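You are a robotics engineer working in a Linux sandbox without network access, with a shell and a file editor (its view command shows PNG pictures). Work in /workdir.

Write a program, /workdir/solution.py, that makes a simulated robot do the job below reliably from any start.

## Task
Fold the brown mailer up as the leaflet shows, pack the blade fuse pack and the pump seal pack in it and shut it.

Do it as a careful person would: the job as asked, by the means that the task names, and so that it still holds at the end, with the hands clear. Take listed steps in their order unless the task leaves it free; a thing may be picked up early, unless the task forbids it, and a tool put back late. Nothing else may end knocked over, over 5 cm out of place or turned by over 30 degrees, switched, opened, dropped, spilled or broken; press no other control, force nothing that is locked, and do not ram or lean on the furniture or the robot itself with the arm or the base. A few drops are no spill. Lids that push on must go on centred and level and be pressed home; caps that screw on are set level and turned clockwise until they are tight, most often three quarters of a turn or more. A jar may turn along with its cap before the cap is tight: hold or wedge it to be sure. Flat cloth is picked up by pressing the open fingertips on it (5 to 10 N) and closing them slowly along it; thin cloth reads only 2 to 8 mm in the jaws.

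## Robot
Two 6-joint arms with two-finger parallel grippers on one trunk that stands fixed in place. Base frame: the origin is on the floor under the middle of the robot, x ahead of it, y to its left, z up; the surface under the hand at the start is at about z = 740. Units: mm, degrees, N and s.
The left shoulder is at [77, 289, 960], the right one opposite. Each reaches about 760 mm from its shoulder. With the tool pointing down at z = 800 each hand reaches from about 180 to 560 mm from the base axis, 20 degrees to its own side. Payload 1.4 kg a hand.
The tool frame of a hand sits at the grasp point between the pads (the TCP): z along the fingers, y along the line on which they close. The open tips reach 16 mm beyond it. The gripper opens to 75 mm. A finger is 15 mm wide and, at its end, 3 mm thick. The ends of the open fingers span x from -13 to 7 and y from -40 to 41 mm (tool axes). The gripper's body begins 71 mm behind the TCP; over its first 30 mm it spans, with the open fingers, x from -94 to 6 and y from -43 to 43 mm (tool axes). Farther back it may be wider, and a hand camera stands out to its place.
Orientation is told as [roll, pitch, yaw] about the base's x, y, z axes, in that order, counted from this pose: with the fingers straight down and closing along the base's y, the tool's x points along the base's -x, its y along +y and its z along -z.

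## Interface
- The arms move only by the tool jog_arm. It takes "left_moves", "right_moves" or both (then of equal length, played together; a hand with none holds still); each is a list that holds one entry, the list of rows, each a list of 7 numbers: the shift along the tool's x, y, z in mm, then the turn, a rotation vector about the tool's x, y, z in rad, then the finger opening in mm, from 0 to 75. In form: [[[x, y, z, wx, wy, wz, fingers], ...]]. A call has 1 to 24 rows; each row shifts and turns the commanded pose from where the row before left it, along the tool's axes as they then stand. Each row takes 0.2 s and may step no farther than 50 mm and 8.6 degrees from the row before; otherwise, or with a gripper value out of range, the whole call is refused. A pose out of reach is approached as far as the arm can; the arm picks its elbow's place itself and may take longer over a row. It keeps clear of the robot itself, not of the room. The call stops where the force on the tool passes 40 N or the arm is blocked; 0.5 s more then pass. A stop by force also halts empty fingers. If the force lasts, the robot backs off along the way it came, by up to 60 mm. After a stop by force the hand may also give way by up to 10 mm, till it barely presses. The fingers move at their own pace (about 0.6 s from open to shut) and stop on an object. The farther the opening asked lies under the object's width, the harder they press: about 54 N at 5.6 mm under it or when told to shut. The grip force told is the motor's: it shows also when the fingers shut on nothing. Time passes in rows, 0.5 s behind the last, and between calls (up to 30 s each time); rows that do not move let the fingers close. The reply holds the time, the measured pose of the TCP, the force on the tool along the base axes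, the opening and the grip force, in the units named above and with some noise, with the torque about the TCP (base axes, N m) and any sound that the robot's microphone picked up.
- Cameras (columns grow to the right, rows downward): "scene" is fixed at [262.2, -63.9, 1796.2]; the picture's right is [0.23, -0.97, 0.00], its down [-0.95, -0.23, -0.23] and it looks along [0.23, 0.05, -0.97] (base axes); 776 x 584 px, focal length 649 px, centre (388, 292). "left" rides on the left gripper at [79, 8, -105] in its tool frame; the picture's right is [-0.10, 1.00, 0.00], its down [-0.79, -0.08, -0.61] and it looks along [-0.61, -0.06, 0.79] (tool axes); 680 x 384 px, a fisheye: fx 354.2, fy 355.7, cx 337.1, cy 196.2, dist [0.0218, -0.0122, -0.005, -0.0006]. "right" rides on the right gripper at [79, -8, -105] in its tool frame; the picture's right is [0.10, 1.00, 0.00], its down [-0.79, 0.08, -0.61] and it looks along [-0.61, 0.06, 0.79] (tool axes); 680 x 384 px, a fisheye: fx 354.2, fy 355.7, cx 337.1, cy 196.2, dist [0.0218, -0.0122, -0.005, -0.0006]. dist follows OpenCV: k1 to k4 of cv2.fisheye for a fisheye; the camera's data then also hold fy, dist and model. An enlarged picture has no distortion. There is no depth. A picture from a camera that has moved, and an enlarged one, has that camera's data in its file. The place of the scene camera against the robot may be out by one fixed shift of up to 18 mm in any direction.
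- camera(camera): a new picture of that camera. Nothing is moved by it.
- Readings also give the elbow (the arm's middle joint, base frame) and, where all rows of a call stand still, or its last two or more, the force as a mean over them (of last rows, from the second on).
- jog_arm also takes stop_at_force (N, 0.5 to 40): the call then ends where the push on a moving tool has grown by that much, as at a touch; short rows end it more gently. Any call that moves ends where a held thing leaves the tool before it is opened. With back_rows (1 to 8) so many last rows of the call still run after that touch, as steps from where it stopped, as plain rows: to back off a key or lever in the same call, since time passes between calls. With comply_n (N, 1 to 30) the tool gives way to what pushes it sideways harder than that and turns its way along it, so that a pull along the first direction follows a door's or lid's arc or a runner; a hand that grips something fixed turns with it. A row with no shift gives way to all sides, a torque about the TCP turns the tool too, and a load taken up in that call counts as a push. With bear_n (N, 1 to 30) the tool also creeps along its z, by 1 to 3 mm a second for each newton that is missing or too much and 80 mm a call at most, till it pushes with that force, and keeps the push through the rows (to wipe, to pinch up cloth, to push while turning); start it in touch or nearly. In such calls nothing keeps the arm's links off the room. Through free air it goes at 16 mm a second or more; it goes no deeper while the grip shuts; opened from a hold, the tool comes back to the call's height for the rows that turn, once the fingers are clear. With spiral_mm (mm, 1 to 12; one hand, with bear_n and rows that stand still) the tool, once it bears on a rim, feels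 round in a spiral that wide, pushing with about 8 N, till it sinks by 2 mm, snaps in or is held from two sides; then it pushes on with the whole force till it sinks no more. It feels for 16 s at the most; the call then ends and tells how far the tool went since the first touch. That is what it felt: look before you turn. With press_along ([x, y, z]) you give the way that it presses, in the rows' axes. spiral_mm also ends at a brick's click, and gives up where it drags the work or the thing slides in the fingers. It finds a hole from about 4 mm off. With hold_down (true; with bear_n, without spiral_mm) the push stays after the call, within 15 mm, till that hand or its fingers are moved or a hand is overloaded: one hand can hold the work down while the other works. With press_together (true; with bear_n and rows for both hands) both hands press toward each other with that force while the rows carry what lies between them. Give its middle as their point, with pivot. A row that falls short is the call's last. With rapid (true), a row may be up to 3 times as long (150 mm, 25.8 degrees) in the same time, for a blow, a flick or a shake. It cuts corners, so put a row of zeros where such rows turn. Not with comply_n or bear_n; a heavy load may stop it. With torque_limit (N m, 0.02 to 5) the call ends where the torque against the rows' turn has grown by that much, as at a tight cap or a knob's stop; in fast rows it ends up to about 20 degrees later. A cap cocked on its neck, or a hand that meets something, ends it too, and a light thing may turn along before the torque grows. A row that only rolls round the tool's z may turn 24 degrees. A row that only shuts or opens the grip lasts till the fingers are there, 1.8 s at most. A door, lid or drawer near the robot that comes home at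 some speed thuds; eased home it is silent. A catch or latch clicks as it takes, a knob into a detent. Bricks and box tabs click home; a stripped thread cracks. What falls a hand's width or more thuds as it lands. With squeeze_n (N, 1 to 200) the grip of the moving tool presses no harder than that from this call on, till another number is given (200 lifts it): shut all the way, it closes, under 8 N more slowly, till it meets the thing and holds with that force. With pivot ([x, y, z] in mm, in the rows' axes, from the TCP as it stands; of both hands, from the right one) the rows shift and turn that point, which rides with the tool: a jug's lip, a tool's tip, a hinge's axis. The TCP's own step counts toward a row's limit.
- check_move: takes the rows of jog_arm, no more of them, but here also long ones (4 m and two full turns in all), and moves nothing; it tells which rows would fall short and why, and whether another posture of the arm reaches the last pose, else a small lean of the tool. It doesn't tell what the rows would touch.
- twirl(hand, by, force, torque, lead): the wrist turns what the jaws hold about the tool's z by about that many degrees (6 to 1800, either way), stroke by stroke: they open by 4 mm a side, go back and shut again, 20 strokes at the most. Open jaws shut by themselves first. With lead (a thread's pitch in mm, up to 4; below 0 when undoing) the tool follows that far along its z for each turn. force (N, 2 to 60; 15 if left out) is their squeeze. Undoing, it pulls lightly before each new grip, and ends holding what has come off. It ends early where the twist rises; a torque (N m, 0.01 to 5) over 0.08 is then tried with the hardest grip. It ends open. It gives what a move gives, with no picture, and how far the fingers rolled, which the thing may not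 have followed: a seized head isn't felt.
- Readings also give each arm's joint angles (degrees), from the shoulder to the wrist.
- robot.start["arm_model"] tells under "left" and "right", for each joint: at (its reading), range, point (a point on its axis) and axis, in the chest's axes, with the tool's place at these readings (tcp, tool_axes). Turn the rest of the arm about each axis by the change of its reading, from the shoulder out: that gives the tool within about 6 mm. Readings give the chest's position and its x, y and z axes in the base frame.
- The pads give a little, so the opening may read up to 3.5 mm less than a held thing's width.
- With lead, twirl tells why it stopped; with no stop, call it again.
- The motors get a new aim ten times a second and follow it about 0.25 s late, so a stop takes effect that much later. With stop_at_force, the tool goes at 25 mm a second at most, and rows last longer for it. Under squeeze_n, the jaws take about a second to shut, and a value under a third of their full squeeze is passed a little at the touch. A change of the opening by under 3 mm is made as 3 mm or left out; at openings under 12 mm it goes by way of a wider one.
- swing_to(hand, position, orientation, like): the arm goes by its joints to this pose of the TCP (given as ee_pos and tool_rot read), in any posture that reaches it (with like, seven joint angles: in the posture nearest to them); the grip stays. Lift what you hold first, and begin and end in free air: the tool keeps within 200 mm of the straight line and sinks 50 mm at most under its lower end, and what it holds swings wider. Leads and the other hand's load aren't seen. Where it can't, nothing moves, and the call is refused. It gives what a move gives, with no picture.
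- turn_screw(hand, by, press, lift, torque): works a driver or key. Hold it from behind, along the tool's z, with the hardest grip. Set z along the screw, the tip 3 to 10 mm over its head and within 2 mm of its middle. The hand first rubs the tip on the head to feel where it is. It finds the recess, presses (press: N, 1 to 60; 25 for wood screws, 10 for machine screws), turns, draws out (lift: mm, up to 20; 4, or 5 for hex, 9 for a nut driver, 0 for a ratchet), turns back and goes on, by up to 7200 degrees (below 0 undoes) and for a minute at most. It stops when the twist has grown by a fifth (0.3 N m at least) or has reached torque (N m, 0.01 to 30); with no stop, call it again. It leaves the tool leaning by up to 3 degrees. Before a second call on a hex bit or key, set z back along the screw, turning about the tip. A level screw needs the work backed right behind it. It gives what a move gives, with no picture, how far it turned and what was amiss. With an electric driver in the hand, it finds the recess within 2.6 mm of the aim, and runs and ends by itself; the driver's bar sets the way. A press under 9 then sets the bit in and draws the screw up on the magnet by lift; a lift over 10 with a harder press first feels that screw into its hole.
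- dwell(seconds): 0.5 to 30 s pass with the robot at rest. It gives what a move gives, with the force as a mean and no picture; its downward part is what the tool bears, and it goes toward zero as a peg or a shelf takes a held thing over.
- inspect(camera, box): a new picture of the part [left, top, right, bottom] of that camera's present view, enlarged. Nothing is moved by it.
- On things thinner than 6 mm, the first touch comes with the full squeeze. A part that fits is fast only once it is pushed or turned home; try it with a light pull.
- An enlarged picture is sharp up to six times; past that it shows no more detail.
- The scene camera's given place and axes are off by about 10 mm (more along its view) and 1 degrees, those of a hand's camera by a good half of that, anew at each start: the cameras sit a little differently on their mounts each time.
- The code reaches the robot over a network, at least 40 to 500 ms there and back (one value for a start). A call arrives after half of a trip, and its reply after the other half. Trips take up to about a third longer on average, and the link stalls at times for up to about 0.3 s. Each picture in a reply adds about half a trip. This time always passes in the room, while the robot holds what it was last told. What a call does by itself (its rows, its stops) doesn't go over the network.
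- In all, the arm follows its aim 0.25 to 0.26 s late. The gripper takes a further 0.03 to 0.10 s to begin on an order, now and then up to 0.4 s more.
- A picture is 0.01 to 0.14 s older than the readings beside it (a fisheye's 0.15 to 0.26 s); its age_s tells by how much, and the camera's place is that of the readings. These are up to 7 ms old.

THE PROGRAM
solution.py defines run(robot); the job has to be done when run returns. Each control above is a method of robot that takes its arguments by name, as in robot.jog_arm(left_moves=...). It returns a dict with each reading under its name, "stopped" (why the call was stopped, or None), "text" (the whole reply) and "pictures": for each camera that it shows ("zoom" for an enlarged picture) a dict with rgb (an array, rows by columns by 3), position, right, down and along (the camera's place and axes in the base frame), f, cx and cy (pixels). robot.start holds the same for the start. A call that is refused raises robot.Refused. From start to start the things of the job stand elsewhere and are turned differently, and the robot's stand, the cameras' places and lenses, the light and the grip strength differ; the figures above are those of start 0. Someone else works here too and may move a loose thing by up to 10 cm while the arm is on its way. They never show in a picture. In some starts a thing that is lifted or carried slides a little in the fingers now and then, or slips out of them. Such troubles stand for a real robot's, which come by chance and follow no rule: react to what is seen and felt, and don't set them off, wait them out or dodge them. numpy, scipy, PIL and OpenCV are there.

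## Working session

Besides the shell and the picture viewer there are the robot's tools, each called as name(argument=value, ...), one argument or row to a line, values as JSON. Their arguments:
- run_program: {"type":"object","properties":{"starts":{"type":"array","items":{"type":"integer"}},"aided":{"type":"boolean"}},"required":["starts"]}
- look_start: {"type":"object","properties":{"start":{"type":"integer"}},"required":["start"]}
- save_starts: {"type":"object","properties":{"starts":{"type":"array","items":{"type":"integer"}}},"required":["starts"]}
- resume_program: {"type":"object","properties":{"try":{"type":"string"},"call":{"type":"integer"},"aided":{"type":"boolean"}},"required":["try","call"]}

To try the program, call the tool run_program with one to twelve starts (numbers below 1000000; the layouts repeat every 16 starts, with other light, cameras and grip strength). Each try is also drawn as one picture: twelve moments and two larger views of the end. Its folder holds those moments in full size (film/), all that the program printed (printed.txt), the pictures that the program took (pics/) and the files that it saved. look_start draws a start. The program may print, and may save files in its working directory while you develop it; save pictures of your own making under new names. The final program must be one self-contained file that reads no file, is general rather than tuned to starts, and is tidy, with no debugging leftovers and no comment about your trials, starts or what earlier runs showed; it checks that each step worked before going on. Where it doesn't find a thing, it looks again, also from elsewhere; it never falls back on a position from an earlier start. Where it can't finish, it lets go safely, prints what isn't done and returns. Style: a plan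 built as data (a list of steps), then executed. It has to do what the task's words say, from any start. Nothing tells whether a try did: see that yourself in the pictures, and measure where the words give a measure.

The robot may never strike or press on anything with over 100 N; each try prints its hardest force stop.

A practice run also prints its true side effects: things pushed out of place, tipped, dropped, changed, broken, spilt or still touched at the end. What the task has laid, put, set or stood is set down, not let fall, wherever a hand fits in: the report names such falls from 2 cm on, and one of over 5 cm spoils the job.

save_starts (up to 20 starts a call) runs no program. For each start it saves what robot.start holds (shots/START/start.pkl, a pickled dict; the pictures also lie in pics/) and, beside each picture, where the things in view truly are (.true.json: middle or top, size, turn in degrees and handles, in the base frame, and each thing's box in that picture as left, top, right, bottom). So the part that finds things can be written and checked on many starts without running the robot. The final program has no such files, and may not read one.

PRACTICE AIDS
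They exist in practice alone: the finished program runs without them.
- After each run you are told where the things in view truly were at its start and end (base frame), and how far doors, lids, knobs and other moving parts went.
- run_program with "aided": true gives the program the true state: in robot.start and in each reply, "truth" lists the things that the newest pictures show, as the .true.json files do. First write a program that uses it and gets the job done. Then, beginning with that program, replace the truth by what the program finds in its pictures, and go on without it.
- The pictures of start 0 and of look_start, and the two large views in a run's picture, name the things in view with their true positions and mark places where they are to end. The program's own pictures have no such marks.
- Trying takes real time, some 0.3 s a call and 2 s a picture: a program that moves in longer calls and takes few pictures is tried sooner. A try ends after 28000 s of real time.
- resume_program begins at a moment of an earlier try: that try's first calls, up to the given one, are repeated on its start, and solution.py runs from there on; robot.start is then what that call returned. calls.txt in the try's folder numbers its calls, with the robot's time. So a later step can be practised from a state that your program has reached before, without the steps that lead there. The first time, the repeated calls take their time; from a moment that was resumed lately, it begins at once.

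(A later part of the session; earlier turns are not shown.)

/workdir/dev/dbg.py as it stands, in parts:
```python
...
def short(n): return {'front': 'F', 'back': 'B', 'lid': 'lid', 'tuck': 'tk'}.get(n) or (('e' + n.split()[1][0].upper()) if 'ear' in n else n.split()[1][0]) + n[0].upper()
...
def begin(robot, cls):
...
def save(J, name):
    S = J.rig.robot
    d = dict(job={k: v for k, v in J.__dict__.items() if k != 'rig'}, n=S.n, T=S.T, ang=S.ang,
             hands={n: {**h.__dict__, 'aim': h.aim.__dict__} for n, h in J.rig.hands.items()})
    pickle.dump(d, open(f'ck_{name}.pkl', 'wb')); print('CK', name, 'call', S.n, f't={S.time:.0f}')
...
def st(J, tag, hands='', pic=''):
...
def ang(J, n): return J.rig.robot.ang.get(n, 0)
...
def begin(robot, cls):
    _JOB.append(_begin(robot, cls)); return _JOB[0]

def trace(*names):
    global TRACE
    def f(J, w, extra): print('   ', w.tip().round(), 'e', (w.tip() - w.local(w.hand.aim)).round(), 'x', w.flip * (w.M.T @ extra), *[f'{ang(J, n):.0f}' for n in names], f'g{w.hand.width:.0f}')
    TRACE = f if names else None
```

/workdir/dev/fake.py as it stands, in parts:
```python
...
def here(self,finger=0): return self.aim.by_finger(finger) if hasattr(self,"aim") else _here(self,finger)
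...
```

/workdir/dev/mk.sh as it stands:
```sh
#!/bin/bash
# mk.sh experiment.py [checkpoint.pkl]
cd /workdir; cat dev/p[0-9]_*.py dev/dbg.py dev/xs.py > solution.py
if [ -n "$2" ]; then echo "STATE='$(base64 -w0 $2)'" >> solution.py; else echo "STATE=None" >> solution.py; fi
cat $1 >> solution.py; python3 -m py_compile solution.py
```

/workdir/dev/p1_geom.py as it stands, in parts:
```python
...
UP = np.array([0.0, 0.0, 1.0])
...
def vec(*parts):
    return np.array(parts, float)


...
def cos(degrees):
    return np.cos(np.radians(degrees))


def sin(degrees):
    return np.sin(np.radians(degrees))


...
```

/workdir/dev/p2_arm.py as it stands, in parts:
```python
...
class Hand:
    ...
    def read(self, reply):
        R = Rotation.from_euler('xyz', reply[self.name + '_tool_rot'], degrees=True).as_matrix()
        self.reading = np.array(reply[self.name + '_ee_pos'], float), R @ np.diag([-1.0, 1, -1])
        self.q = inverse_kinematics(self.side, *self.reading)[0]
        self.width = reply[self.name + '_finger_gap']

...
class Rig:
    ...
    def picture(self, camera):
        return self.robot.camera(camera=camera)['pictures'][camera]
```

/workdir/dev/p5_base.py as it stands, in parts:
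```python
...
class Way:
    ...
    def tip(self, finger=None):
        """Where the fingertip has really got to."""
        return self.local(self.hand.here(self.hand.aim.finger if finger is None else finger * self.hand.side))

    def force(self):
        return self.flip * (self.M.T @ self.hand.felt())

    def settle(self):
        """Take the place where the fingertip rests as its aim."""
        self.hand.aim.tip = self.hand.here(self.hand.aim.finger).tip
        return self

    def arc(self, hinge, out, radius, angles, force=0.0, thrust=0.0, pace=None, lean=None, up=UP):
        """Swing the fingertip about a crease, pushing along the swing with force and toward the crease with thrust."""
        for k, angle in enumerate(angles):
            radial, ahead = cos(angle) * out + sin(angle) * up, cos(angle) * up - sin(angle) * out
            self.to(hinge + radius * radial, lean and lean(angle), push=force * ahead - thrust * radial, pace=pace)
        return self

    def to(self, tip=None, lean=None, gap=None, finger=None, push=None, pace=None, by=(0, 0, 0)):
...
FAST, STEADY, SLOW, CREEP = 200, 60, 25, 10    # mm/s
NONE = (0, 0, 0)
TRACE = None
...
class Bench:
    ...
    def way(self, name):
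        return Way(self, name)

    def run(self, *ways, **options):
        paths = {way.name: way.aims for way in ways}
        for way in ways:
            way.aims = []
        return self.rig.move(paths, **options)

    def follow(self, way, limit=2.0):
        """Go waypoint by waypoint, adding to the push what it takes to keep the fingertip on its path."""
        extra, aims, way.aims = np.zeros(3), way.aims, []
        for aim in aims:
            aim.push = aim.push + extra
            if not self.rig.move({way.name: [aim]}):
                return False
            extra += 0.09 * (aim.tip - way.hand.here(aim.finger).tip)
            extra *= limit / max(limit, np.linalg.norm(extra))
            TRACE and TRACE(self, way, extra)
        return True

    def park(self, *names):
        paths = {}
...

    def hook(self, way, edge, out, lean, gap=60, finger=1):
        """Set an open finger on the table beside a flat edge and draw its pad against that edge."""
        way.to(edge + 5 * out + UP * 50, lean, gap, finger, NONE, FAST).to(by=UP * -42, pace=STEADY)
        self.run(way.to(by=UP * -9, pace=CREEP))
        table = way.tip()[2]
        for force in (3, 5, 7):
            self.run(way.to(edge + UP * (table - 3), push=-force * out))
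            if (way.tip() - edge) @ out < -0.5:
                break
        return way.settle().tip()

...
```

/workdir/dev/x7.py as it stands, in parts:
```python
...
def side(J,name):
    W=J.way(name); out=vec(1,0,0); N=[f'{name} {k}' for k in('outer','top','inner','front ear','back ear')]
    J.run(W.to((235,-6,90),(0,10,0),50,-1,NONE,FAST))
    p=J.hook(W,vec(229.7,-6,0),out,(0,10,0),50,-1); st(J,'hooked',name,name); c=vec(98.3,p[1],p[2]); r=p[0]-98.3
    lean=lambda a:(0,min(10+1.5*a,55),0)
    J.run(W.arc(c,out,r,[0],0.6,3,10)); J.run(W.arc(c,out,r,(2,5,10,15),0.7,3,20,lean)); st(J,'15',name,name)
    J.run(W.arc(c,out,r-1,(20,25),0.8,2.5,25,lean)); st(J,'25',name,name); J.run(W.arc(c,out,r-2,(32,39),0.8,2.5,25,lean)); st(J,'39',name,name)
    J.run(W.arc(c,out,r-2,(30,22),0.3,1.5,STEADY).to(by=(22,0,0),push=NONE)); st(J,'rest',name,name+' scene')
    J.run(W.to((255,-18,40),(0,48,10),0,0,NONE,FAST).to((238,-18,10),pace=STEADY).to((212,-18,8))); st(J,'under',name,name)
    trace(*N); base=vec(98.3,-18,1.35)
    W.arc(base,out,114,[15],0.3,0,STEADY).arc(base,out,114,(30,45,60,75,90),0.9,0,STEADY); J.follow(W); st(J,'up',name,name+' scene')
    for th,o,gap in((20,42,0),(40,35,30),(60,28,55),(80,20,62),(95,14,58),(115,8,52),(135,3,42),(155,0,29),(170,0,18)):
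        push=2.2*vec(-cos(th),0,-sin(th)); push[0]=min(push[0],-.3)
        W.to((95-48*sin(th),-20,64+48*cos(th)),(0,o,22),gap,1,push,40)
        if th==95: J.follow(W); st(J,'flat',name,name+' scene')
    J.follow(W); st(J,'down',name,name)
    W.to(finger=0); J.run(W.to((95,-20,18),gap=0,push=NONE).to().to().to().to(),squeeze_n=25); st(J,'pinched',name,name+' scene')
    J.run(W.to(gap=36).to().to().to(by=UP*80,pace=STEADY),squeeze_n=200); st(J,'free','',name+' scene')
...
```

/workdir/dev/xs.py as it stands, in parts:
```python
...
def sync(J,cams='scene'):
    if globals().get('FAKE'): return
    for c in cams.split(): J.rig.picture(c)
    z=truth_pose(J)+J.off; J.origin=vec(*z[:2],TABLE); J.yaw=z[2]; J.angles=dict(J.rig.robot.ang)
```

resume_program(
  try="035_start14",
  call=231,
  aided=true,
)

```text
start 14: the program ran to its end; ended at 712 s after 95 calls; force stops 0; side effects: spares box is still touched; picture: runs/037_start14/film.png
truly, at the start (base frame, mm): brown mailer middle [311.0, -129.0, 741.0], turned -95.0 degrees; blade fuse pack middle [353.0, 301.0, 749.0], turned 80.0 degrees; brown mailer inside top [315.0, -129.0, 743.0], turned -95.0 degrees; pump seal pack middle [346.0, -446.0, 749.0], turned -57.0 degrees; brown mailer right wall top middle [297.0, -293.0, 741.0], turned to 0.0 degrees (shut 90.0, open 0.0); brown mailer right outer wall middle [300.0, -258.0, 741.0], turned to -0.0 degrees (shut 90.0, open 0.0); brown mailer right inner wall middle [295.0, -327.0, 741.0], turned to 0.0 degrees (shut 90.0, open 0.0); brown mailer right front ear middle [215.0, -241.0, 741.0], turned to -0.0 degrees (shut 90.0, open 0.0); brown mailer right back ear middle [387.0, -255.0, 741.0], turned to 0.0 degrees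 (shut 90.0, open 0.0); brown mailer front wall middle [224.0, -121.0, 741.0], turned to 0.0 degrees (shut 90.0, open 0.0); brown mailer back wall middle [399.0, -136.0, 741.0], turned to -0.0 degrees (shut 90.0, open 0.0); brown mailer right lid wing middle [476.0, -253.0, 741.0], turned to 0.0 degrees (shut 90.0, open 0.0); brown mailer lid middle [485.0, -143.0, 741.0], turned to -0.0 degrees (shut 90.0, open 0.0); brown mailer left front ear middle [235.0, -2.0, 741.0], turned to -0.0 degrees (shut 90.0, open 0.0); brown mailer left outer wall middle [322.0, 1.0, 741.0], turned to -0.0 degrees (shut 90.0, open 0.0); brown mailer left back ear middle [407.0, -16.0, 741.0], turned to 0.0 degrees (shut 90.0, open 0.0)
truly, at the end (base frame, mm): brown mailer middle [365.0, -22.0, 741.0], turned -92.0 degrees; blade fuse pack middle [353.0, 301.0, 749.0], turned 80.0 degrees; brown mailer inside top [369.0, -22.0, 743.0], turned -92.0 degrees; pump seal pack middle [346.0, -446.0, 749.0], turned -57.0 degrees; brown mailer right inner wall middle [358.0, -221.0, 742.0], turned to 0.0 degrees (shut 90.0, open 0.0); brown mailer left front ear middle [334.0, 73.0, 774.0], turned to 91.8 degrees (shut 90.0, open 0.0); brown mailer front wall middle [306.0, -20.0, 773.0], turned to 84.6 degrees (shut 90.0, open 0.0); brown mailer back wall middle [426.0, -24.0, 773.0], turned to 81.3 degrees (shut 90.0, open 0.0); brown mailer left back ear middle [405.0, 75.0, 775.0], turned to 81.8 degrees (shut 90.0, open 0.0); brown mailer right wall top middle [360.0, -187.0, 742.0], turned to -0.0 degrees (shut 90.0, open 0.0); brown mailer left outer wall middle [369.0, 108.0, 742.0], turned to 0.0 degrees (shut 90.0, open 0.0); brown mailer lid middle [433.0, -24.0, 859.0], turned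 to 6.9 degrees (shut 90.0, open 0.0); brown mailer right outer wall middle [361.0, -152.0, 742.0], turned to 0.0 degrees (shut 90.0, open 0.0); brown mailer left wall top middle [371.0, 143.0, 742.0], turned to -0.2 degrees (shut 90.0, open 0.0); brown mailer right front ear middle [327.0, -117.0, 774.0], turned to 88.6 degrees (shut 90.0, open 0.0); brown mailer right back ear middle [398.0, -119.0, 775.0], turned to 88.9 degrees (shut 90.0, open 0.0)
truly, parts that move: brown mailer right wall top turns from 90 (shut) to 0 (open) degrees: 0 at the start, -0.3 to 7 on the way, -0 at the end; brown mailer right outer wall turns from 90 (shut) to 0 (open) degrees: -0 at the start, -0 to 8.6 on the way, 0 at the end; brown mailer right inner wall turns from 90 (shut) to 0 (open) degrees: 0 at the start, 0 to 6.5 on the way, 0 at the end; brown mailer right front ear turns from 90 (shut) to 0 (open) degrees: -0 at the start, -0 to 88.7 on the way, 88.6 at the end; brown mailer right back ear turns from 90 (shut) to 0 (open) degrees: 0 at the start, 0 to 89 on the way, 88.9 at the end; brown mailer front wall turns from 90 (shut) to 0 (open) degrees: 0 at the start, 0 to 84.6 on the way, 84.6 at the end; brown mailer back wall turns from 90 (shut) to 0 (open) degrees: -0 at the start, -0 to 81.4 on the way, 81.3 at the end; brown mailer right lid wing turns from 90 (shut) to 0 (open) degrees: 0 at the start, 0 to 1.4 on the way, 1.4 at the end
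l10 k1.5 P3 r0 tip[227.6   1.2] f[-5.8 -3.3]: [-0.8 0.8 u0 f-3.0] [1.7 0.1 u1 f-3.2] [4.8 -0.1 u1 f-3.1] [10.4 -0.2 u1 f-3.1] [19.0 -0.1 u1 f-3.3] [28.1 -0.3 u1 f-3.5]
   rest 0.1 1.2 1.3
l10 k0 P3 r0 tip[227.4   1.4] f[-5.8 -3.8]: [-1.0 4.1 u0 f-2.9] [1.0 3.2 u1 f-3.0] [5.5 3.0 u1 f-3.1] [11.2 3.0 u1 f-3.1] [18.4 3.2 u0 f-3.1] [26.9 3.0 u0 f-3.1]
   rest 0.8 1.2 1.3
l3 k0 P3 r0 tip[227.6   0.8] f[-5.4 -2.9]: [-1.0 1.0 u-0 f-2.9] [1.1 0.0 u1 f-3.0] [5.1 -0.2 u1 f-3.0] [10.5 -0.1 u1 f-3.1] [17.8 -0.3 u1 f-3.1] [27.3 -0.1 u0 f-3.1]
   rest 0.4 1.3 1.3
l20 k0 P3 r0 tip[234.6   0.7] f[-8.  -5.8]: [0.6 3.0 u-6 f-1.7] [2.7 2.3 u-6 f-1.6] [7.0 1.9 u-6 f-1.5] [13.6 1.4 u-6 f-1.7] [20.3 1.3 u-7 f-1.5] [28.9 1.2 u-6 f-1.7]
   rest 0.8 1.3 1.3
l20 k0 P5 r0 tip[230.    0.9] f[-6.7 -3.9]: [1.0 3.5 u-4 f-4.4] [1.7 3.5 u-3 f-4.2] [5.7 3.2 u-3 f-4.3] [12.6 3.6 u-4 f-4.4] [20.1 3.5 u-4 f-4.4] [28.5 3.5 u-5 f-4.0]
   rest 0.7 1.3 1.3
l3 k1.5 P5 r0 tip[227.1   0.7] f[-5.4 -2.7]: [-0.6 0.7 u-0 f-4.8] [1.3 -0.3 u-1 f-4.8] [4.0 -0.1 u-0 f-4.9] [10.2 -0.3 u-0 f-4.9] [17.7 -0.4 u0 f-5.0] [27.0 -0.5 u-0 f-5.0]
   rest 0.2 1.3 1.3
l30 k0 P4 r0 tip[227.6   1.1] f[-6.  -1.7]: [1.1 1.5 u-1 f-4.3] [1.4 1.4 u-0 f-4.5] [6.1 1.1 u-0 f-4.7] [12.2 1.4 u-1 f-4.4] [18.8 1.1 u-1 f-4.4] [27.3 1.4 u-1 f-4.2]
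   rest 0.7 1.3 1.3
l6 k0 P4 r90 tip[223.3   3.8] f[-4.4 -6.6]: [-0.4 0.4 u-11 f-1.7] [1.5 -1.5 u-12 f-1.6] [7.2 -7.2 u-14 f-1.3] SLIP
   rest 0.0 -0.0 0.0
l25 k0 P4 r0 tip[229.8   0.7] f[-7.9 -5.6]: [0.9 -0.9 u-1 f-4.7] [1.1 -1.1 u-0 f-3.9] [8.3 -8.3 u-11 f-0.2] SLIP
   rest 0.0 -0.0 0.0
#326 end | F=85 B=81 lid=7 eFL=92 eBL=82 eFR=89 eBR=89 | M 365 -22 -92 |
```

```bash
cd /workdir && python3 - <<'EOF'
s=open('dev/p5_base.py').read()
s=s.replace("""        for force in (3, 5, 7):
            self.run(way.to(edge + UP * (table - 3), push=-force * out))
            if (way.tip() - edge) @ out < -0.5:
                break
""","""        for force in (3, 6):
            self.run(way.to(edge + UP * (table - 2), push=-force * out))
""").replace("edge + 5 * out + UP * 50","edge + 6 * out + UP * 50")
open('dev/p5_base.py','w').write(s)
s=open('dev/x7.py').read()
s=s.replace("J.run(W.arc(c,out,r,[0],0.6,3,10)); J.run(W.arc(c,out,r,(2,5,10,15),0.7,3,20,lean))","[J.run(W.arc(c,out,r,[a],0.08*a,3,15,lean)) for a in (0,1,2.5)]; J.run(W.arc(c,out,r,(5,10,15),0.7,3,20,lean))").replace("min(10+1.5*a,55)","min(8+1.5*a,55)").replace("(0,10,0)","(0,8,0)")
s=s.replace("st(J,'rest',name,name+' scene')","st(J,'rest',name,name+' scene')\n    if ang(J,N[0])<3 and not globals().get('FAKE'): return")
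open('dev/x7.py','w').write(s)
EOF
dev/mk.sh dev/x7.py runs/035_start14/ck_U.pkl; python3 dev/fake.py 14 | grep '!!'
```

```text
(no output)
```

resume_program(
  try="035_start14",
  call=231,
  aided=true,
)

```text
start 14: the program ran to its end; ended at 588 s after 18 calls; force stops 0; side effects: spares box is still touched; picture: runs/038_start14/film.png
truly, at the start (base frame, mm): brown mailer middle [311.0, -129.0, 741.0], turned -95.0 degrees; blade fuse pack middle [353.0, 301.0, 749.0], turned 80.0 degrees; brown mailer inside top [315.0, -129.0, 743.0], turned -95.0 degrees; pump seal pack middle [346.0, -446.0, 749.0], turned -57.0 degrees; brown mailer right wall top middle [297.0, -293.0, 741.0], turned to 0.0 degrees (shut 90.0, open 0.0); brown mailer right outer wall middle [300.0, -258.0, 741.0], turned to -0.0 degrees (shut 90.0, open 0.0); brown mailer right inner wall middle [295.0, -327.0, 741.0], turned to 0.0 degrees (shut 90.0, open 0.0); brown mailer right front ear middle [215.0, -241.0, 741.0], turned to -0.0 degrees (shut 90.0, open 0.0); brown mailer right back ear middle [387.0, -255.0, 741.0], turned to 0.0 degrees (shut 90.0, open 0.0); brown mailer front wall middle [224.0, -121.0, 741.0], turned to 0.0 degrees (shut 90.0, open 0.0); brown mailer back wall middle [399.0, -136.0, 741.0], turned to -0.0 degrees (shut 90.0, open 0.0); brown mailer right lid wing middle [476.0, -253.0, 741.0], turned to 0.0 degrees (shut 90.0, open 0.0); brown mailer lid middle [485.0, -143.0, 741.0], turned to -0.0 degrees (shut 90.0, open 0.0); brown mailer left front ear middle [235.0, -2.0, 741.0], turned to -0.0 degrees (shut 90.0, open 0.0); brown mailer left outer wall middle [322.0, 1.0, 741.0], turned to -0.0 degrees (shut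 90.0, open 0.0); brown mailer left back ear middle [407.0, -16.0, 741.0], turned to 0.0 degrees (shut 90.0, open 0.0)
truly, at the end (base frame, mm): brown mailer middle [365.0, -23.0, 741.0], turned -92.0 degrees; blade fuse pack middle [353.0, 301.0, 749.0], turned 80.0 degrees; brown mailer inside top [369.0, -24.0, 743.0], turned -92.0 degrees; pump seal pack middle [346.0, -446.0, 749.0], turned -57.0 degrees; brown mailer left front ear middle [334.0, 72.0, 774.0], turned to 91.9 degrees (shut 90.0, open 0.0); brown mailer back wall middle [427.0, -26.0, 773.0], turned to 81.4 degrees (shut 90.0, open 0.0); brown mailer front wall middle [306.0, -21.0, 773.0], turned to 84.6 degrees (shut 90.0, open 0.0); brown mailer left back ear middle [405.0, 74.0, 775.0], turned to 81.8 degrees (shut 90.0, open 0.0); brown mailer right inner wall middle [358.0, -223.0, 742.0], turned to 0.1 degrees (shut 90.0, open 0.0); brown mailer left outer wall middle [370.0, 106.0, 742.0], turned to 0.0 degrees (shut 90.0, open 0.0); brown mailer right wall top middle [360.0, -188.0, 742.0], turned to -0.2 degrees (shut 90.0, open 0.0); brown mailer lid middle [433.0, -26.0, 859.0], turned to 6.9 degrees (shut 90.0, open 0.0); brown mailer left wall top middle [371.0, 141.0, 742.0], turned to -0.2 degrees (shut 90.0, open 0.0); brown mailer right outer wall middle [361.0, -153.0, 742.0], turned to 0.1 degrees (shut 90.0, open 0.0); brown mailer right back ear middle [398.0, -120.0, 775.0], turned to 89.0 degrees (shut 90.0, open 0.0); brown mailer right front ear middle [328.0, -118.0, 774.0], turned to 88.7 degrees (shut 90.0, open 0.0)
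truly, parts that move: brown mailer right wall top turns from 90 (shut) to 0 (open) degrees: 0 at the start, -0.3 to 6.3 on the way, -0.2 at the end; brown mailer right outer wall turns from 90 (shut) to 0 (open) degrees: -0 at the start, -0 to 8.8 on the way, 0.1 at the end; brown mailer right inner wall turns from 90 (shut) to 0 (open) degrees: 0 at the start, 0 to 5.8 on the way, 0.1 at the end; brown mailer right front ear turns from 90 (shut) to 0 (open) degrees: -0 at the start, -0 to 88.7 on the way, 88.7 at the end; brown mailer right back ear turns from 90 (shut) to 0 (open) degrees: 0 at the start, 0 to 89 on the way, 89 at the end; brown mailer front wall turns from 90 (shut) to 0 (open) degrees: 0 at the start, 0 to 84.6 on the way, 84.6 at the end; brown mailer back wall turns from 90 (shut) to 0 (open) degrees: -0 at the start, -0 to 81.4 on the way, 81.4 at the end; brown mailer right lid wing turns from 90 (shut) to 0 (open) degrees: 0 at the start, 0 to 1.4 on the way, 1.4 at the end
#237 hooked | F=85 B=81 lid=7 eFL=92 eBL=82 eFR=89 eBR=89 | M 365 -24 -92 | r[227.6  -6.    1.1] e[0. 0. 0.] f[-5.8  0.2 -3.6] g50
#242 15 | oR=9 tR=6 iR=6 | M 365 -24 -92 | r[224.3  -7.2  34. ] e[ 1.1 -1.2 -0.5] f[-3.1  0.3  0.7] g50
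#244 25 | oR=0 tR=-0 iR=0 | M 365 -24 -92 | r[209.8  -7.5  57.4] e[-4.8 -1.4  2.1] f[-1.2  0.2 -0.4] g49
#246 39 |  | M 365 -23 -92 | r[193.1 -10.9  82.8] e[-4.1 -4.9  1.6] f[-0.9  0.4 -0.6] g49
#249 rest |  | M 365 -23 -92 | r[238.9  -3.   49.5] e[0.6 3.1 0.8] f[-1.  -0.6 -1.5] g49
CK S call 249 t=587
```

```bash
cd /workdir && cat > dev/x8.py <<'EOF'
def trial(J,name,tag,L,P,angles,finger=-1,gap=50,roll=0,v=-6,pace=15):
    W=J.way(name); out=vec(1,0,0); N=[f'{name} {k}' for k in('outer','top','inner')]; lean=lambda a:(roll,np.interp(a,*L),0); edge=vec(229.7,v,0)
    W.to(edge+6*out+UP*25,lean(0),gap,finger,NONE,FAST).to(by=UP*-17,pace=STEADY); J.run(W.to(by=UP*-9,pace=CREEP)); table=W.tip()[2]
    for f in (3,6): J.run(W.to(edge+UP*(table-2),push=-f*out))
    p=W.settle().tip(); f=W.force(); c=vec(98.3,p[1],p[2]); r=p[0]-98.3; s=f'{tag} tip{p[[0,2]]}:'; d0=None
    for a in angles:
        J.run(W.arc(c,out,r,[a],0.85*min(1,a/22),P,pace,lean)); o,t,i=[ang(J,n) for n in N]; q=W.tip()
        e=vec(98.3+63*cos(o)+6.8*cos(o+t)+61.6*cos(o+t+i)-1.35*sin(o+t+i),0,1.35+63*sin(o)+6.8*sin(o+t)+61.6*sin(o+t+i)+1.35*cos(o+t+i)); l=lean(a)[1]; d=e-q; ax=vec(sin(l),0,cos(l)); n=vec(-cos(l),0,sin(l))
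        s+=f' [{a}:{d@ax:.1f} {W.force()@n:.1f} v{q[1]-p[1]:.0f}]'
        if d[2]<-8: s+=' SLIP'; break
    print(s,*[f'{ang(J,n):.0f}' for n in N]); J.run(W.to(by=(22,0,6),push=NONE,pace=STEADY)); print('   rest',*[f'{ang(J,n):.1f}' for n in N])
def run(robot):
    J=begin(robot,Bench); sync(J); J.run(J.way('right').to((240,-6,90),(0,8,0),50,-1,NONE,FAST)); J.rig.picture('right'); A=(0,1,2.5,6,10,14,17,20,23)
    trial(J,'right','roll1.5',((0,30),(8,53)),3,A); trial(J,'right','const8',((0,30),(8,8)),3,A); trial(J,'right','const22',((0,30),(22,22)),3,A)
    trial(J,'right','early55',((0,2.5,3,4,5),(8,8,22,38,55)),3,(0,1,2.5,3,4,5,10,14,17,20,23)); trial(J,'right','early40',((0,2.5,3,4),(8,8,22,40)),3.5,(0,1,2.5,3,4,12,23,32,38)); st(J,'end','','scene')
EOF
dev/mk.sh dev/x8.py runs/035_start14/ck_U.pkl; python3 dev/fake.py 14 | grep '!!'
```

```text
(no output)
```

resume_program(
  try="035_start14",
  call=231,
  aided=true,
)

```text
start 14: the program ran to its end; ended at 662 s after 62 calls; force stops 0; side effects: spares box is still touched; picture: runs/039_start14/film.png
truly, at the start (base frame, mm): brown mailer middle [311.0, -129.0, 741.0], turned -95.0 degrees; blade fuse pack middle [353.0, 301.0, 749.0], turned 80.0 degrees; brown mailer inside top [315.0, -129.0, 743.0], turned -95.0 degrees; pump seal pack middle [346.0, -446.0, 749.0], turned -57.0 degrees; brown mailer right wall top middle [297.0, -293.0, 741.0], turned to 0.0 degrees (shut 90.0, open 0.0); brown mailer right outer wall middle [300.0, -258.0, 741.0], turned to -0.0 degrees (shut 90.0, open 0.0); brown mailer right inner wall middle [295.0, -327.0, 741.0], turned to 0.0 degrees (shut 90.0, open 0.0); brown mailer right front ear middle [215.0, -241.0, 741.0],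 turned to -0.0 degrees (shut 90.0, open 0.0); brown mailer right back ear middle [387.0, -255.0, 741.0], turned to 0.0 degrees (shut 90.0, open 0.0); brown mailer front wall middle [224.0, -121.0, 741.0], turned to 0.0 degrees (shut 90.0, open 0.0); brown mailer back wall middle [399.0, -136.0, 741.0], turned to -0.0 degrees (shut 90.0, open 0.0); brown mailer right lid wing middle [476.0, -253.0, 741.0], turned to 0.0 degrees (shut 90.0, open 0.0); brown mailer lid middle [485.0, -143.0, 741.0], turned to -0.0 degrees (shut 90.0, open 0.0); brown mailer left front ear middle [235.0, -2.0, 741.0], turned to -0.0 degrees (shut 90.0, open 0.0); brown mailer left outer wall middle [322.0, 1.0, 741.0], turned to -0.0 degrees (shut 90.0, open 0.0); brown mailer left back ear middle [407.0, -16.0, 741.0], turned to 0.0 degrees (shut 90.0, open 0.0)
truly, at the end (base frame, mm): brown mailer middle [365.0, -23.0, 741.0], turned -92.0 degrees; blade fuse pack middle [353.0, 301.0, 749.0], turned 80.0 degrees; brown mailer inside top [369.0, -23.0, 743.0], turned -92.0 degrees; pump seal pack middle [346.0, -446.0, 749.0], turned -57.0 degrees; brown mailer left front ear middle [334.0, 73.0, 774.0], turned to 91.9 degrees (shut 90.0, open 0.0); brown mailer front wall middle [306.0, -21.0, 773.0], turned to 84.6 degrees (shut 90.0, open 0.0); brown mailer back wall middle [426.0, -25.0, 773.0], turned to 81.3 degrees (shut 90.0, open 0.0); brown mailer left back ear middle [405.0, 74.0, 775.0], turned to 81.8 degrees (shut 90.0, open 0.0); brown mailer left outer wall middle [370.0, 107.0, 742.0], turned to 0.0 degrees (shut 90.0, open 0.0); brown mailer right inner wall middle [358.0, -221.0, 756.0], turned to 0.1 degrees (shut 90.0, open 0.0); brown mailer right wall top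 middle [359.0, -187.0, 751.0], turned to -0.2 degrees (shut 90.0, open 0.0); brown mailer lid middle [433.0, -25.0, 859.0], turned to 6.9 degrees (shut 90.0, open 0.0); brown mailer right lid wing middle [429.0, -135.0, 859.0], turned to 1.4 degrees (shut 90.0, open 0.0); brown mailer left wall top middle [371.0, 142.0, 742.0], turned to -0.2 degrees (shut 90.0, open 0.0); brown mailer right outer wall middle [361.0, -152.0, 746.0], turned to 8.4 degrees (shut 90.0, open 0.0); brown mailer right front ear middle [327.0, -117.0, 774.0], turned to 88.6 degrees (shut 90.0, open 0.0)
truly, parts that move: brown mailer right wall top turns from 90 (shut) to 0 (open) degrees: 0 at the start, -0.6 to 9.5 on the way, -0.2 at the end; brown mailer right outer wall turns from 90 (shut) to 0 (open) degrees: -0 at the start, -0 to 32.2 on the way, 8.4 at the end; brown mailer right inner wall turns from 90 (shut) to 0 (open) degrees: 0 at the start, -0.6 to 8.8 on the way, 0.1 at the end; brown mailer right front ear turns from 90 (shut) to 0 (open) degrees: -0 at the start, -0 to 88.7 on the way, 88.6 at the end; brown mailer right back ear turns from 90 (shut) to 0 (open) degrees: 0 at the start, 0 to 89 on the way, 89 at the end; brown mailer front wall turns from 90 (shut) to 0 (open) degrees: 0 at the start, 0 to 84.6 on the way, 84.6 at the end; brown mailer back wall turns from 90 (shut) to 0 (open) degrees: -0 at the start, -0 to 81.4 on the way, 81.3 at the end; brown mailer right lid wing turns from 90 (shut) to 0 (open) degrees: 0 at the start, 0 to 1.4 on the way, 1.4 at the end
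roll1.5 tip[227.5   1.1]: [0:2.6 2.9 v-1] [1:1.8 3.3 v-1] [2.5:1.7 3.4 v-1] [6:1.7 3.3 v-1] [10:1.6 2.7 v-0] [14:1.0 2.8 v-1] [17:-23.1 0.5 v-2] SLIP 0 -0 0
   rest 0.1 -0.1 0.1
const8 tip[227.8   1.2]: [0:2.8 2.9 v-1] [1:1.9 3.0 v-1] [2.5:1.7 3.0 v-0] [6:1.7 3.1 v-0] [10:1.4 3.0 v0] [14:1.4 3.0 v0] [17:1.5 3.0 v0] [20:0.9 2.9 v0] [23:-46.5 0.3 v-0] SLIP 1 -1 -1
   rest 0.6 -0.6 -0.6
const22 tip[228.1   0.9]: [0:1.7 2.3 v0] [1:1.1 2.5 v0] [2.5:1.1 2.6 v0] [6:0.9 2.7 v1] [10:1.0 2.8 v1] [14:-23.0 1.3 v-0] SLIP 0 0 0
   rest 0.0 0.1 0.3
early55 tip[227.3   1.1]: [0:3.1 2.8 v-1] [1:2.4 2.8 v-1] [2.5:2.4 3.1 v-0] [3:2.8 3.2 v-1] [4:2.5 3.0 v-2] [5:1.6 2.6 v-1] [10:-0.6 0.4 v-7] SLIP 0 1 1
   rest 0.2 1.2 1.1
early40 tip[226.5   1.1]: [0:5.8 3.4 v-1] [1:5.2 3.5 v-1] [2.5:5.2 3.4 v-1] [3:6.1 3.7 v-2] [4:9.3 2.6 v-2] [12:13.2 1.3 v-1] [23:10.6 1.2 v-1] [32:8.8 0.9 v-1] [38:8.2 0.6 v-0] 32 9 8
   rest 8.4 -0.2 0.1
#293 end | F=85 B=81 lid=7 eFL=92 eBL=82 eFR=89 oR=8 | M 365 -23 -92 |
```

```bash
cd /workdir && python3 - <<'EOF'
s=open('dev/x7.py').read()
i=s.index("    p=J.hook(W,vec(229.7"); j=s.index("    J.run(W.to((255,-18,40)")
s=s[:i]+'''    edge=vec(229.7,-6,0)
    p=J.hook(W,edge,out,(0,8,0),50,-1); c=vec(98.3,p[1],p[2]); r=p[0]-98.3
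    for a in (0,1,2.5,6): J.run(W.arc(c,out,r,[a],0.04*a,3,15))
    st(J,'first',name); J.run(W.arc(c,out,r,[3],0,3).to(by=(9,0,0),push=NONE)); print([round(ang(J,n),1) for n in N[:3]])
    p=J.hook(W,edge,out,(0,15,0),50,-1,height=10); c=vec(98.3,p[1],p[2]); r=p[0]-98.3; st(J,'hooked',name,name)
    for a in (0,1.5): J.run(W.arc(c,out,r,[a],0.04*a,3.5,15))
    J.run(W.arc(c,out,r,[3],0.1,3.5,15,lambda a:(0,42,0)))
    for a,d in((12,0),(24,3),(36,8),(48,13),(58,16)): W.arc(c,out,r-d,[a],0.85*min(1,a/22),3.5*(1-a/60),30)
    J.run(W); st(J,'58',name,name)
    J.run(W.arc(c,out,r-14,(45,33,22),0.2,0,STEADY).to(by=(36,0,-5),push=NONE)); st(J,'rest',name,name+' scene')
    if ang(J,N[0])<3 and not globals().get('FAKE'): return
'''+s[j:]
open('dev/x7.py','w').write(s)
s=open('dev/p5_base.py').read()
s=s.replace("gap=60, finger=1):","gap=60, finger=1, height=50):").replace("UP * 50, lean, gap, finger, NONE, FAST).to(by=UP * -42, pace=STEADY)","UP * height, lean, gap, finger, NONE, FAST).to(by=UP * (8 - height), pace=STEADY)")
open('dev/p5_base.py','w').write(s)
EOF
dev/mk.sh dev/x7.py runs/035_start14/ck_U.pkl; python3 dev/fake.py 14 | grep '!!'
```

```text
(no output)
```

resume_program(
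  try="035_start14",
  call=231,
  aided=true,
)

```text
start 14: the program ran to its end; ended at 633 s after 50 calls; force stops 2, the hardest at 46 N; side effects: spares box is still touched; picture: runs/040_start14/film.png
truly, at the start (base frame, mm): brown mailer middle [311.0, -129.0, 741.0], turned -95.0 degrees; blade fuse pack middle [353.0, 301.0, 749.0], turned 80.0 degrees; brown mailer inside top [315.0, -129.0, 743.0], turned -95.0 degrees; pump seal pack middle [346.0, -446.0, 749.0], turned -57.0 degrees; brown mailer right wall top middle [297.0, -293.0, 741.0], turned to 0.0 degrees (shut 90.0, open 0.0); brown mailer right outer wall middle [300.0, -258.0, 741.0], turned to -0.0 degrees (shut 90.0, open 0.0); brown mailer right inner wall middle [295.0, -327.0, 741.0], turned to 0.0 degrees (shut 90.0, open 0.0); brown mailer right front ear middle [215.0, -241.0, 741.0], turned to -0.0 degrees (shut 90.0, open 0.0); brown mailer right back ear middle [387.0, -255.0, 741.0], turned to 0.0 degrees (shut 90.0, open 0.0); brown mailer front wall middle [224.0, -121.0, 741.0], turned to 0.0 degrees (shut 90.0, open 0.0); brown mailer back wall middle [399.0, -136.0, 741.0], turned to -0.0 degrees (shut 90.0, open 0.0); brown mailer right lid wing middle [476.0, -253.0, 741.0], turned to 0.0 degrees (shut 90.0, open 0.0); brown mailer lid middle [485.0, -143.0, 741.0], turned to -0.0 degrees (shut 90.0, open 0.0); brown mailer left front ear middle [235.0, -2.0, 741.0], turned to -0.0 degrees (shut 90.0, open 0.0); brown mailer left outer wall middle [322.0, 1.0, 741.0], turned to -0.0 degrees (shut 90.0, open 0.0); brown mailer left back ear middle [407.0, -16.0, 741.0], turned to 0.0 degrees (shut 90.0, open 0.0)
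truly, at the end (base frame, mm): brown mailer middle [365.0, -23.0, 741.0], turned -92.0 degrees; blade fuse pack middle [353.0, 301.0, 749.0], turned 80.0 degrees; brown mailer inside top [369.0, -23.0, 743.0], turned -92.0 degrees; pump seal pack middle [346.0, -446.0, 749.0], turned -57.0 degrees; brown mailer left front ear middle [334.0, 72.0, 774.0], turned to 91.9 degrees (shut 90.0, open 0.0); brown mailer back wall middle [426.0, -25.0, 773.0], turned to 81.6 degrees (shut 90.0, open 0.0); brown mailer front wall middle [306.0, -21.0, 773.0], turned to 83.9 degrees (shut 90.0, open 0.0); brown mailer left back ear middle [405.0, 74.0, 775.0], turned to 81.8 degrees (shut 90.0, open 0.0); brown mailer right inner wall middle [361.0, -154.0, 829.0], turned to 1.4 degrees (shut 90.0, open 0.0); brown mailer left outer wall middle [370.0, 107.0, 742.0], turned to 0.0 degrees (shut 90.0, open 0.0); brown mailer right lid wing middle [428.0, -136.0, 859.0], turned to 1.4 degrees (shut 90.0, open 0.0); brown mailer right wall top middle [361.0, -159.0, 795.0], turned to 46.0 degrees (shut 90.0, open 0.0); brown mailer lid middle [432.0, -25.0, 859.0], turned to 6.9 degrees (shut 90.0, open 0.0); brown mailer right front ear middle [327.0, -117.0, 774.0], turned to 88.7 degrees (shut 90.0, open 0.0); brown mailer tuck flap middle [435.0, -26.0, 941.0], turned to -0.0 degrees (shut 90.0, open 0.0); brown mailer left wall top middle [371.0, 142.0, 742.0], turned to -0.2 degrees (shut 90.0, open 0.0)
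truly, parts that move: brown mailer right wall top turns from 90 (shut) to 0 (open) degrees: 0 at the start, -0.4 to 80.4 on the way, 46 at the end; brown mailer right outer wall turns from 90 (shut) to 0 (open) degrees: -0 at the start, -0 to 92.6 on the way, 91.8 at the end; brown mailer right inner wall turns from 90 (shut) to 0 (open) degrees: 0 at the start, -0.1 to 13 on the way, 1.4 at the end; brown mailer right front ear turns from 90 (shut) to 0 (open) degrees: -0 at the start, -10.8 to 150.7 on the way, 88.7 at the end; brown mailer right back ear turns from 90 (shut) to 0 (open) degrees: 0 at the start, -7.8 to 150.7 on the way, 104.3 at the end; brown mailer front wall turns from 90 (shut) to 0 (open) degrees: 0 at the start, 0 to 141.6 on the way, 83.9 at the end; brown mailer back wall turns from 90 (shut) to 0 (open) degrees: -0 at the start, -0 to 98.1 on the way, 81.6 at the end; brown mailer right lid wing turns from 90 (shut) to 0 (open) degrees: 0 at the start, 0 to 5.3 on the way, 1.4 at the end
#240 first | F=85 B=81 lid=7 eFL=92 eBL=82 eFR=89 eBR=89 oR=4 tR=2 iR=2 | M 365 -24 -92 | r[227.7  -5.7  15.1] e[0.8 0.4 0.6] f[-3.2 -0.  -1. ] g50
[0.7, 1.1, 1.2]
#245 hooked | oR=1 | M 365 -23 -92 | r[227.2  -7.5   0.8] e[0. 0. 0.] f[-5.8  0.2 -2.8] g50
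#250 58 | oR=52 tR=9 iR=8 | M 365 -23 -92 | r[158.8  -8.   98.7] e[ 0.7 -0.6  2.2] f[-2.4  0.  -2.4] g50
#253 rest | oR=23 tR=1 iR=1 | M 365 -23 -92 | r[241.5  -8.   39.1] e[ 0.7 -0.5  0.2] f[-1.  -0.3 -1.9] g49
#255 under |  | M 365 -23 -92 | r[211.8 -21.6   7.1] e[-0.2 -3.6 -0.9] f[0.1 0.6 0.5] g0
    [209. -19.  31.] e [ 1. -1.  0.] x [-0.1  0.1 -0. ] 23 1 1 89 89 g0
    [196. -19.  60.] e [-1. -1.  2.] x [-0.   0.2 -0.2] 34 2 2 89 89 g0
    [177. -19.  84.] e [-1. -1.  2.] x [ 0.1  0.3 -0.3] 45 4 4 89 89 g0
    [155. -18. 101.] e [-0. -0.  1.] x [ 0.1  0.4 -0.4] 58 5 4 89 89 g0
    [128. -18. 112.] e [ 1. -0.  1.] x [ 0.1  0.4 -0.4] 72 5 4 89 89 g0
    [ 99. -18. 116.] e [ 1. -0.  1.] x [-0.   0.4 -0.5] 87 5 4 89 89 g0
#263 up | oR=87 tR=5 iR=4 | M 365 -23 -92 | r[ 99.4 -18.  115.9] e[ 1.1 -0.   0.6] f[-2.5  0.8 -1.6] g0
    [ 77. -30. 110.] e [ -2. -10.   0.] x [ 0.2  0.9 -0. ] 91 18 13 92 91 g0
    [ 60. -22. 104.] e [-4. -2.  3.] x [ 0.5  1.1 -0.3] 91 36 13 95 93 g30
    [ 48. -19.  97.] e [-5.  1.  9.] x [ 1.   1.  -1.1] 91 50 10 98 95 g54
    [ 38. -18.  92.] e [-9.  2. 19.] x [ 1.1  0.5 -1.6] 92 61 6 106 100 g62
    [ 39. -16.  82.] e [-8.  4. 22.] x [ 0.9  0.1 -1.8] 92 70 3 115 104 g58
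#270 flat | eFR=115 eBR=104 oR=92 tR=70 | M 365 -23 -92 | r[ 38.7 -16.2  82. ] e[-8.5  3.8 22.2] f[ -4.9   5.2 -13.5] g58
    [ 43. -15.  72.] e [-9.  5. 28.] x [ 0.6 -0.3 -1.9] 92 78 2 120 106 g51
    [ 52. -15.  65.] e [-9.  5. 35.] x [ 0.5 -0.3 -1.9] 92 79 5 122 106 g42
    [ 65. -14.  62.] e [-10.   6.  41.] x [ 0.5 -0.3 -1.9] 93 80 9 122 107 g29
  >>#274 stopped in row 2 (right hand): the force on the tool passed its limit at 44 N (the readings are from after the stop); the commanded pose is now the measured one
#275 down | eBR=106 tR=80 iR=10 | M 365 -23 -92 | r[ 81.4 -13.6  68.7] e[0. 0. 0.] f[ 0.4 -0.3  0.3] g19
  >>#276 stopped in row 5 (right hand): the force on the tool passed its limit at 46 N (the readings are from after the stop); the commanded pose is now the measured one
#278 pinched | eFR=108 iR=8 | M 365 -23 -92 | r[ 83.2 -12.8  69.4] e[0. 0. 0.] f[ 1.2 -2.2  7. ] g15
#281 free | eFR=89 tR=46 iR=1 | M 365 -23 -92 |
CK S call 281 t=632
```

```bash
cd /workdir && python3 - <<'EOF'
s=open('dev/x7.py').read()
i=s.index("    J.run(W.to((255,-18,40)"); j=s.index("def run(robot)")
s=s[:i]+'''    save(J,'R'); roll(J,name)
def roll(J,name):
    W=J.way(name); out=vec(1,0,0); N=[f'{name} {k}' for k in('outer','top','inner','front ear','back ear')]; v=-19; f=20
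    J.run(W.to((250,v,25),(0,48,f),0,0,NONE,FAST).to((235,v,14),pace=STEADY).to((208,v,14)))
    base=vec(98.3,v,1.35)
    J.run(W.arc(base,out,110,[20],0.2,0,STEADY).arc(base,out,110,(35,50),0.5,0,STEADY).to(gap=75,finger=1).to().to())
    trace(*N); J.follow(W.arc(base,out,110,(62,76,88),0.8,0,STEADY)); st(J,'up',name,name+' scene')
    for th,o,gap in((15,41,75),(33,34,75),(52,26,75),(72,18,75),(90,12,75),(105,8,64),(120,4,54),(137,2,43),(155,0,31),(170,0,21)):
        push=2.2*vec(-cos(th),0,-sin(th)); push[0]=min(push[0],-.5); c=95-5*np.clip((th-70)/30,0,1)
        W.to((c-46*sin(th),v,64+46*cos(th)),(0,o,f),gap,1,push,40)
        if th in(90,120):
            if not J.follow(W): st(J,'blocked',name,name); return
            st(J,f'{th}',name,name+' scene')
    if not J.follow(W): st(J,'blocked',name,name); return
    st(J,'down',name,name)
    W.to(finger=0); J.run(W.to((95,v,19),gap=0,push=NONE).to().to().to().to(),squeeze_n=25); st(J,'pinched',name,name+' scene')
    J.run(W.to(gap=36).to().to().to(by=UP*80,pace=STEADY),squeeze_n=200); st(J,'free','',name+' scene')
'''+s[j:]
open('dev/x7.py','w').write(s)
s=open('dev/p5_base.py').read()
s=s.replace("""            extra += 0.09 * (aim.tip - way.hand.here(aim.finger).tip)
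""","""            short = aim.tip - way.hand.here(aim.finger).tip
            extra += 0.09 * short
""").replace("""            TRACE and TRACE(self, way, extra)
""","""            TRACE and TRACE(self, way, extra)
            if short[2] < -16:
                return False
""")
open('dev/p5_base.py','w').write(s)
EOF
dev/mk.sh dev/x7.py runs/035_start14/ck_U.pkl; python3 dev/fake.py 14 | grep '!!'
```

```text
  !! roll:849 hands 10  wp0 R finger L finger
  !! roll:849 hands 10  wp0 R finger L finger
```

resume_program(
  try="035_start14",
  call=231,
  aided=true,
)

```text
start 14: the program ran to its end; ended at 627 s after 44 calls; force stops 0; side effects: spares box is still touched; spares box right side is still touched; spares box right inner is still touched; picture: runs/041_start14/film.png
truly, at the start (base frame, mm): brown mailer middle [311.0, -129.0, 741.0], turned -95.0 degrees; blade fuse pack middle [353.0, 301.0, 749.0], turned 80.0 degrees; brown mailer inside top [315.0, -129.0, 743.0], turned -95.0 degrees; pump seal pack middle [346.0, -446.0, 749.0], turned -57.0 degrees; brown mailer right wall top middle [297.0, -293.0, 741.0], turned to 0.0 degrees (shut 90.0, open 0.0); brown mailer right outer wall middle [300.0, -258.0, 741.0], turned to -0.0 degrees (shut 90.0, open 0.0); brown mailer right inner wall middle [295.0, -327.0, 741.0], turned to 0.0 degrees (shut 90.0, open 0.0); brown mailer right front ear middle [215.0, -241.0, 741.0], turned to -0.0 degrees (shut 90.0, open 0.0); brown mailer right back ear middle [387.0, -255.0, 741.0], turned to 0.0 degrees (shut 90.0, open 0.0); brown mailer front wall middle [224.0, -121.0, 741.0], turned to 0.0 degrees (shut 90.0, open 0.0); brown mailer back wall middle [399.0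, -136.0, 741.0], turned to -0.0 degrees (shut 90.0, open 0.0); brown mailer right lid wing middle [476.0, -253.0, 741.0], turned to 0.0 degrees (shut 90.0, open 0.0); brown mailer lid middle [485.0, -143.0, 741.0], turned to -0.0 degrees (shut 90.0, open 0.0); brown mailer left front ear middle [235.0, -2.0, 741.0], turned to -0.0 degrees (shut 90.0, open 0.0); brown mailer left outer wall middle [322.0, 1.0, 741.0], turned to -0.0 degrees (shut 90.0, open 0.0); brown mailer left back ear middle [407.0, -16.0, 741.0], turned to 0.0 degrees (shut 90.0, open 0.0)
truly, at the end (base frame, mm): brown mailer middle [365.0, -23.0, 741.0], turned -92.0 degrees; blade fuse pack middle [353.0, 301.0, 749.0], turned 80.0 degrees; brown mailer inside top [369.0, -23.0, 743.0], turned -92.0 degrees; pump seal pack middle [346.0, -446.0, 749.0], turned -57.0 degrees; brown mailer right front ear middle [327.0, -117.0, 774.0], turned to 89.4 degrees (shut 90.0, open 0.0); brown mailer right inner wall middle [362.0, -107.0, 775.0], turned to 76.6 degrees (shut 90.0, open 0.0); brown mailer right outer wall middle [362.0, -122.0, 773.0], turned to 89.0 degrees (shut 90.0, open 0.0); brown mailer right wall top middle [362.0, -119.0, 805.0], turned to 88.1 degrees (shut 90.0, open 0.0); brown mailer right back ear middle [396.0, -120.0, 774.0], turned to 89.4 degrees (shut 90.0, open 0.0); brown mailer left front ear middle [334.0, 72.0, 774.0], turned to 91.9 degrees (shut 90.0, open 0.0); brown mailer back wall middle [425.0, -25.0, 773.0], turned to 83.9 degrees (shut 90.0, open 0.0); brown mailer front wall middle [306.0, -21.0, 773.0], turned to 84.6 degrees (shut 90.0, open 0.0); brown mailer left back ear middle [404.0, 74.0, 774.0], turned to 81.8 degrees (shut 90.0, open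 0.0); brown mailer left outer wall middle [370.0, 107.0, 742.0], turned to 0.0 degrees (shut 90.0, open 0.0); brown mailer right lid wing middle [424.0, -136.0, 859.0], turned to 1.4 degrees (shut 90.0, open 0.0); brown mailer lid middle [428.0, -26.0, 859.0], turned to 6.2 degrees (shut 90.0, open 0.0)
truly, parts that move: brown mailer right wall top turns from 90 (shut) to 0 (open) degrees: 0 at the start, -0.3 to 90.4 on the way, 88.1 at the end; brown mailer right outer wall turns from 90 (shut) to 0 (open) degrees: -0 at the start, -0 to 90.4 on the way, 89 at the end; brown mailer right inner wall turns from 90 (shut) to 0 (open) degrees: 0 at the start, 0 to 76.6 on the way, 76.6 at the end; brown mailer right front ear turns from 90 (shut) to 0 (open) degrees: -0 at the start, -0 to 90.2 on the way, 89.4 at the end; brown mailer right back ear turns from 90 (shut) to 0 (open) degrees: 0 at the start, 0 to 90.2 on the way, 89.4 at the end; brown mailer front wall turns from 90 (shut) to 0 (open) degrees: 0 at the start, 0 to 84.6 on the way, 84.6 at the end; brown mailer back wall turns from 90 (shut) to 0 (open) degrees: -0 at the start, -0 to 84.1 on the way, 83.9 at the end; brown mailer right lid wing turns from 90 (shut) to 0 (open) degrees: 0 at the start, 0 to 1.4 on the way, 1.4 at the end
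#240 first | F=85 B=81 lid=7 eFL=92 eBL=82 eFR=89 eBR=89 oR=4 tR=3 iR=2 | M 365 -24 -92 | r[227.7  -5.7  15.3] e[0.8 0.4 0.8] f[-3.2 -0.  -1.2] g50
[0.7, 1.1, 1.2]
#245 hooked | oR=1 | M 365 -24 -92 | r[227.1  -5.8   0.7] e[0. 0. 0.] f[-5.8 -0.  -2.7] g50
#250 58 | oR=52 tR=8 iR=8 | M 365 -23 -92 | r[158.3  -5.6  98.7] e[0.2 0.2 2.3] f[-1.9  0.1 -1.7] g50
#253 rest | oR=23 tR=1 iR=1 | M 365 -23 -92 | r[241.8  -5.5  39.1] e[1.  0.3 0.4] f[-1.2 -0.4 -2.1] g49
CK R call 253 t=600
    [150. -21. 100.] e [ 0. -2.  1.] x [-0.   0.2 -0.1] 61 5 4 89 89 g75
    [126. -21. 110.] e [ 1. -2.  2.] x [-0.1  0.3 -0.3] 75 5 4 89 89 g75
    [102. -21. 113.] e [ 0. -2.  2.] x [-0.1  0.4 -0.4] 87 5 4 89 89 g75
#260 up | oR=87 tR=5 iR=4 | M 365 -23 -92 | r[102.3 -20.5 112.9] e[ 0.2 -1.5  1.6] f[-2.   1.3 -0.4] g75
    [ 80. -18. 116.] e [-3.  1.  7.] x [ 0.3 -0.1 -0.7] 90 14 12 90 90 g75
    [ 67. -18. 108.] e [-3.  1.  5.] x [ 0.6 -0.1 -1.2] 90 28 14 90 90 g75
    [ 56. -19.  94.] e [-3. -0.  1.] x [ 0.8 -0.1 -1.3] 90 47 13 90 90 g75
    [ 52. -20.  76.] e [ 1. -1. -2.] x [ 0.7 -0.  -1.1] 90 65 17 90 90 g75
    [ 51. -20.  60.] e [ 5. -1. -4.] x [ 0.2  0.1 -0.8] 90 69 35 90 90 g75
#267 90 | oR=90 tR=70 iR=35 | M 365 -23 -92 | r[ 51.  -20.4  60.4] e[ 5.4 -1.4 -3.6] f[-0.8  0.1 -3.4] g75
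    [ 46. -21.  51.] e [ 0. -2. -1.] x [-0.   0.2  0.1] 90 76 36 90 90 g64
    [ 46. -20.  41.] e [-4. -1.  0.] x [0.3 0.3 0. ] 90 82 40 90 90 g54
#271 120 | B=83 tR=83 iR=40 | M 365 -23 -92 | r[ 46.2 -19.7  41.5] e[-4.  -0.7  0.5] f[-0.3  0.9 -3.4] g54
    [ 57. -19.  32.] e [-2.  0.  2.] x [ 0.2 -0.  -0.2] 90 89 48 90 90 g42
    [ 69. -18.  26.] e [-2.  1.  3.] x [ 0.3 -0.1 -0.5] 90 90 64 90 90 g30
  >>#274 stopped in row 2 (right hand): the held thing left the tool; the commanded pose is now the measured one
#275 blocked | tR=88 iR=77 | M 365 -23 -92 | r[ 89.5 -17.7  24.1] e[0. 0. 0.] f[ 0.2  0.  -1. ] g21
CK S call 275 t=626
```

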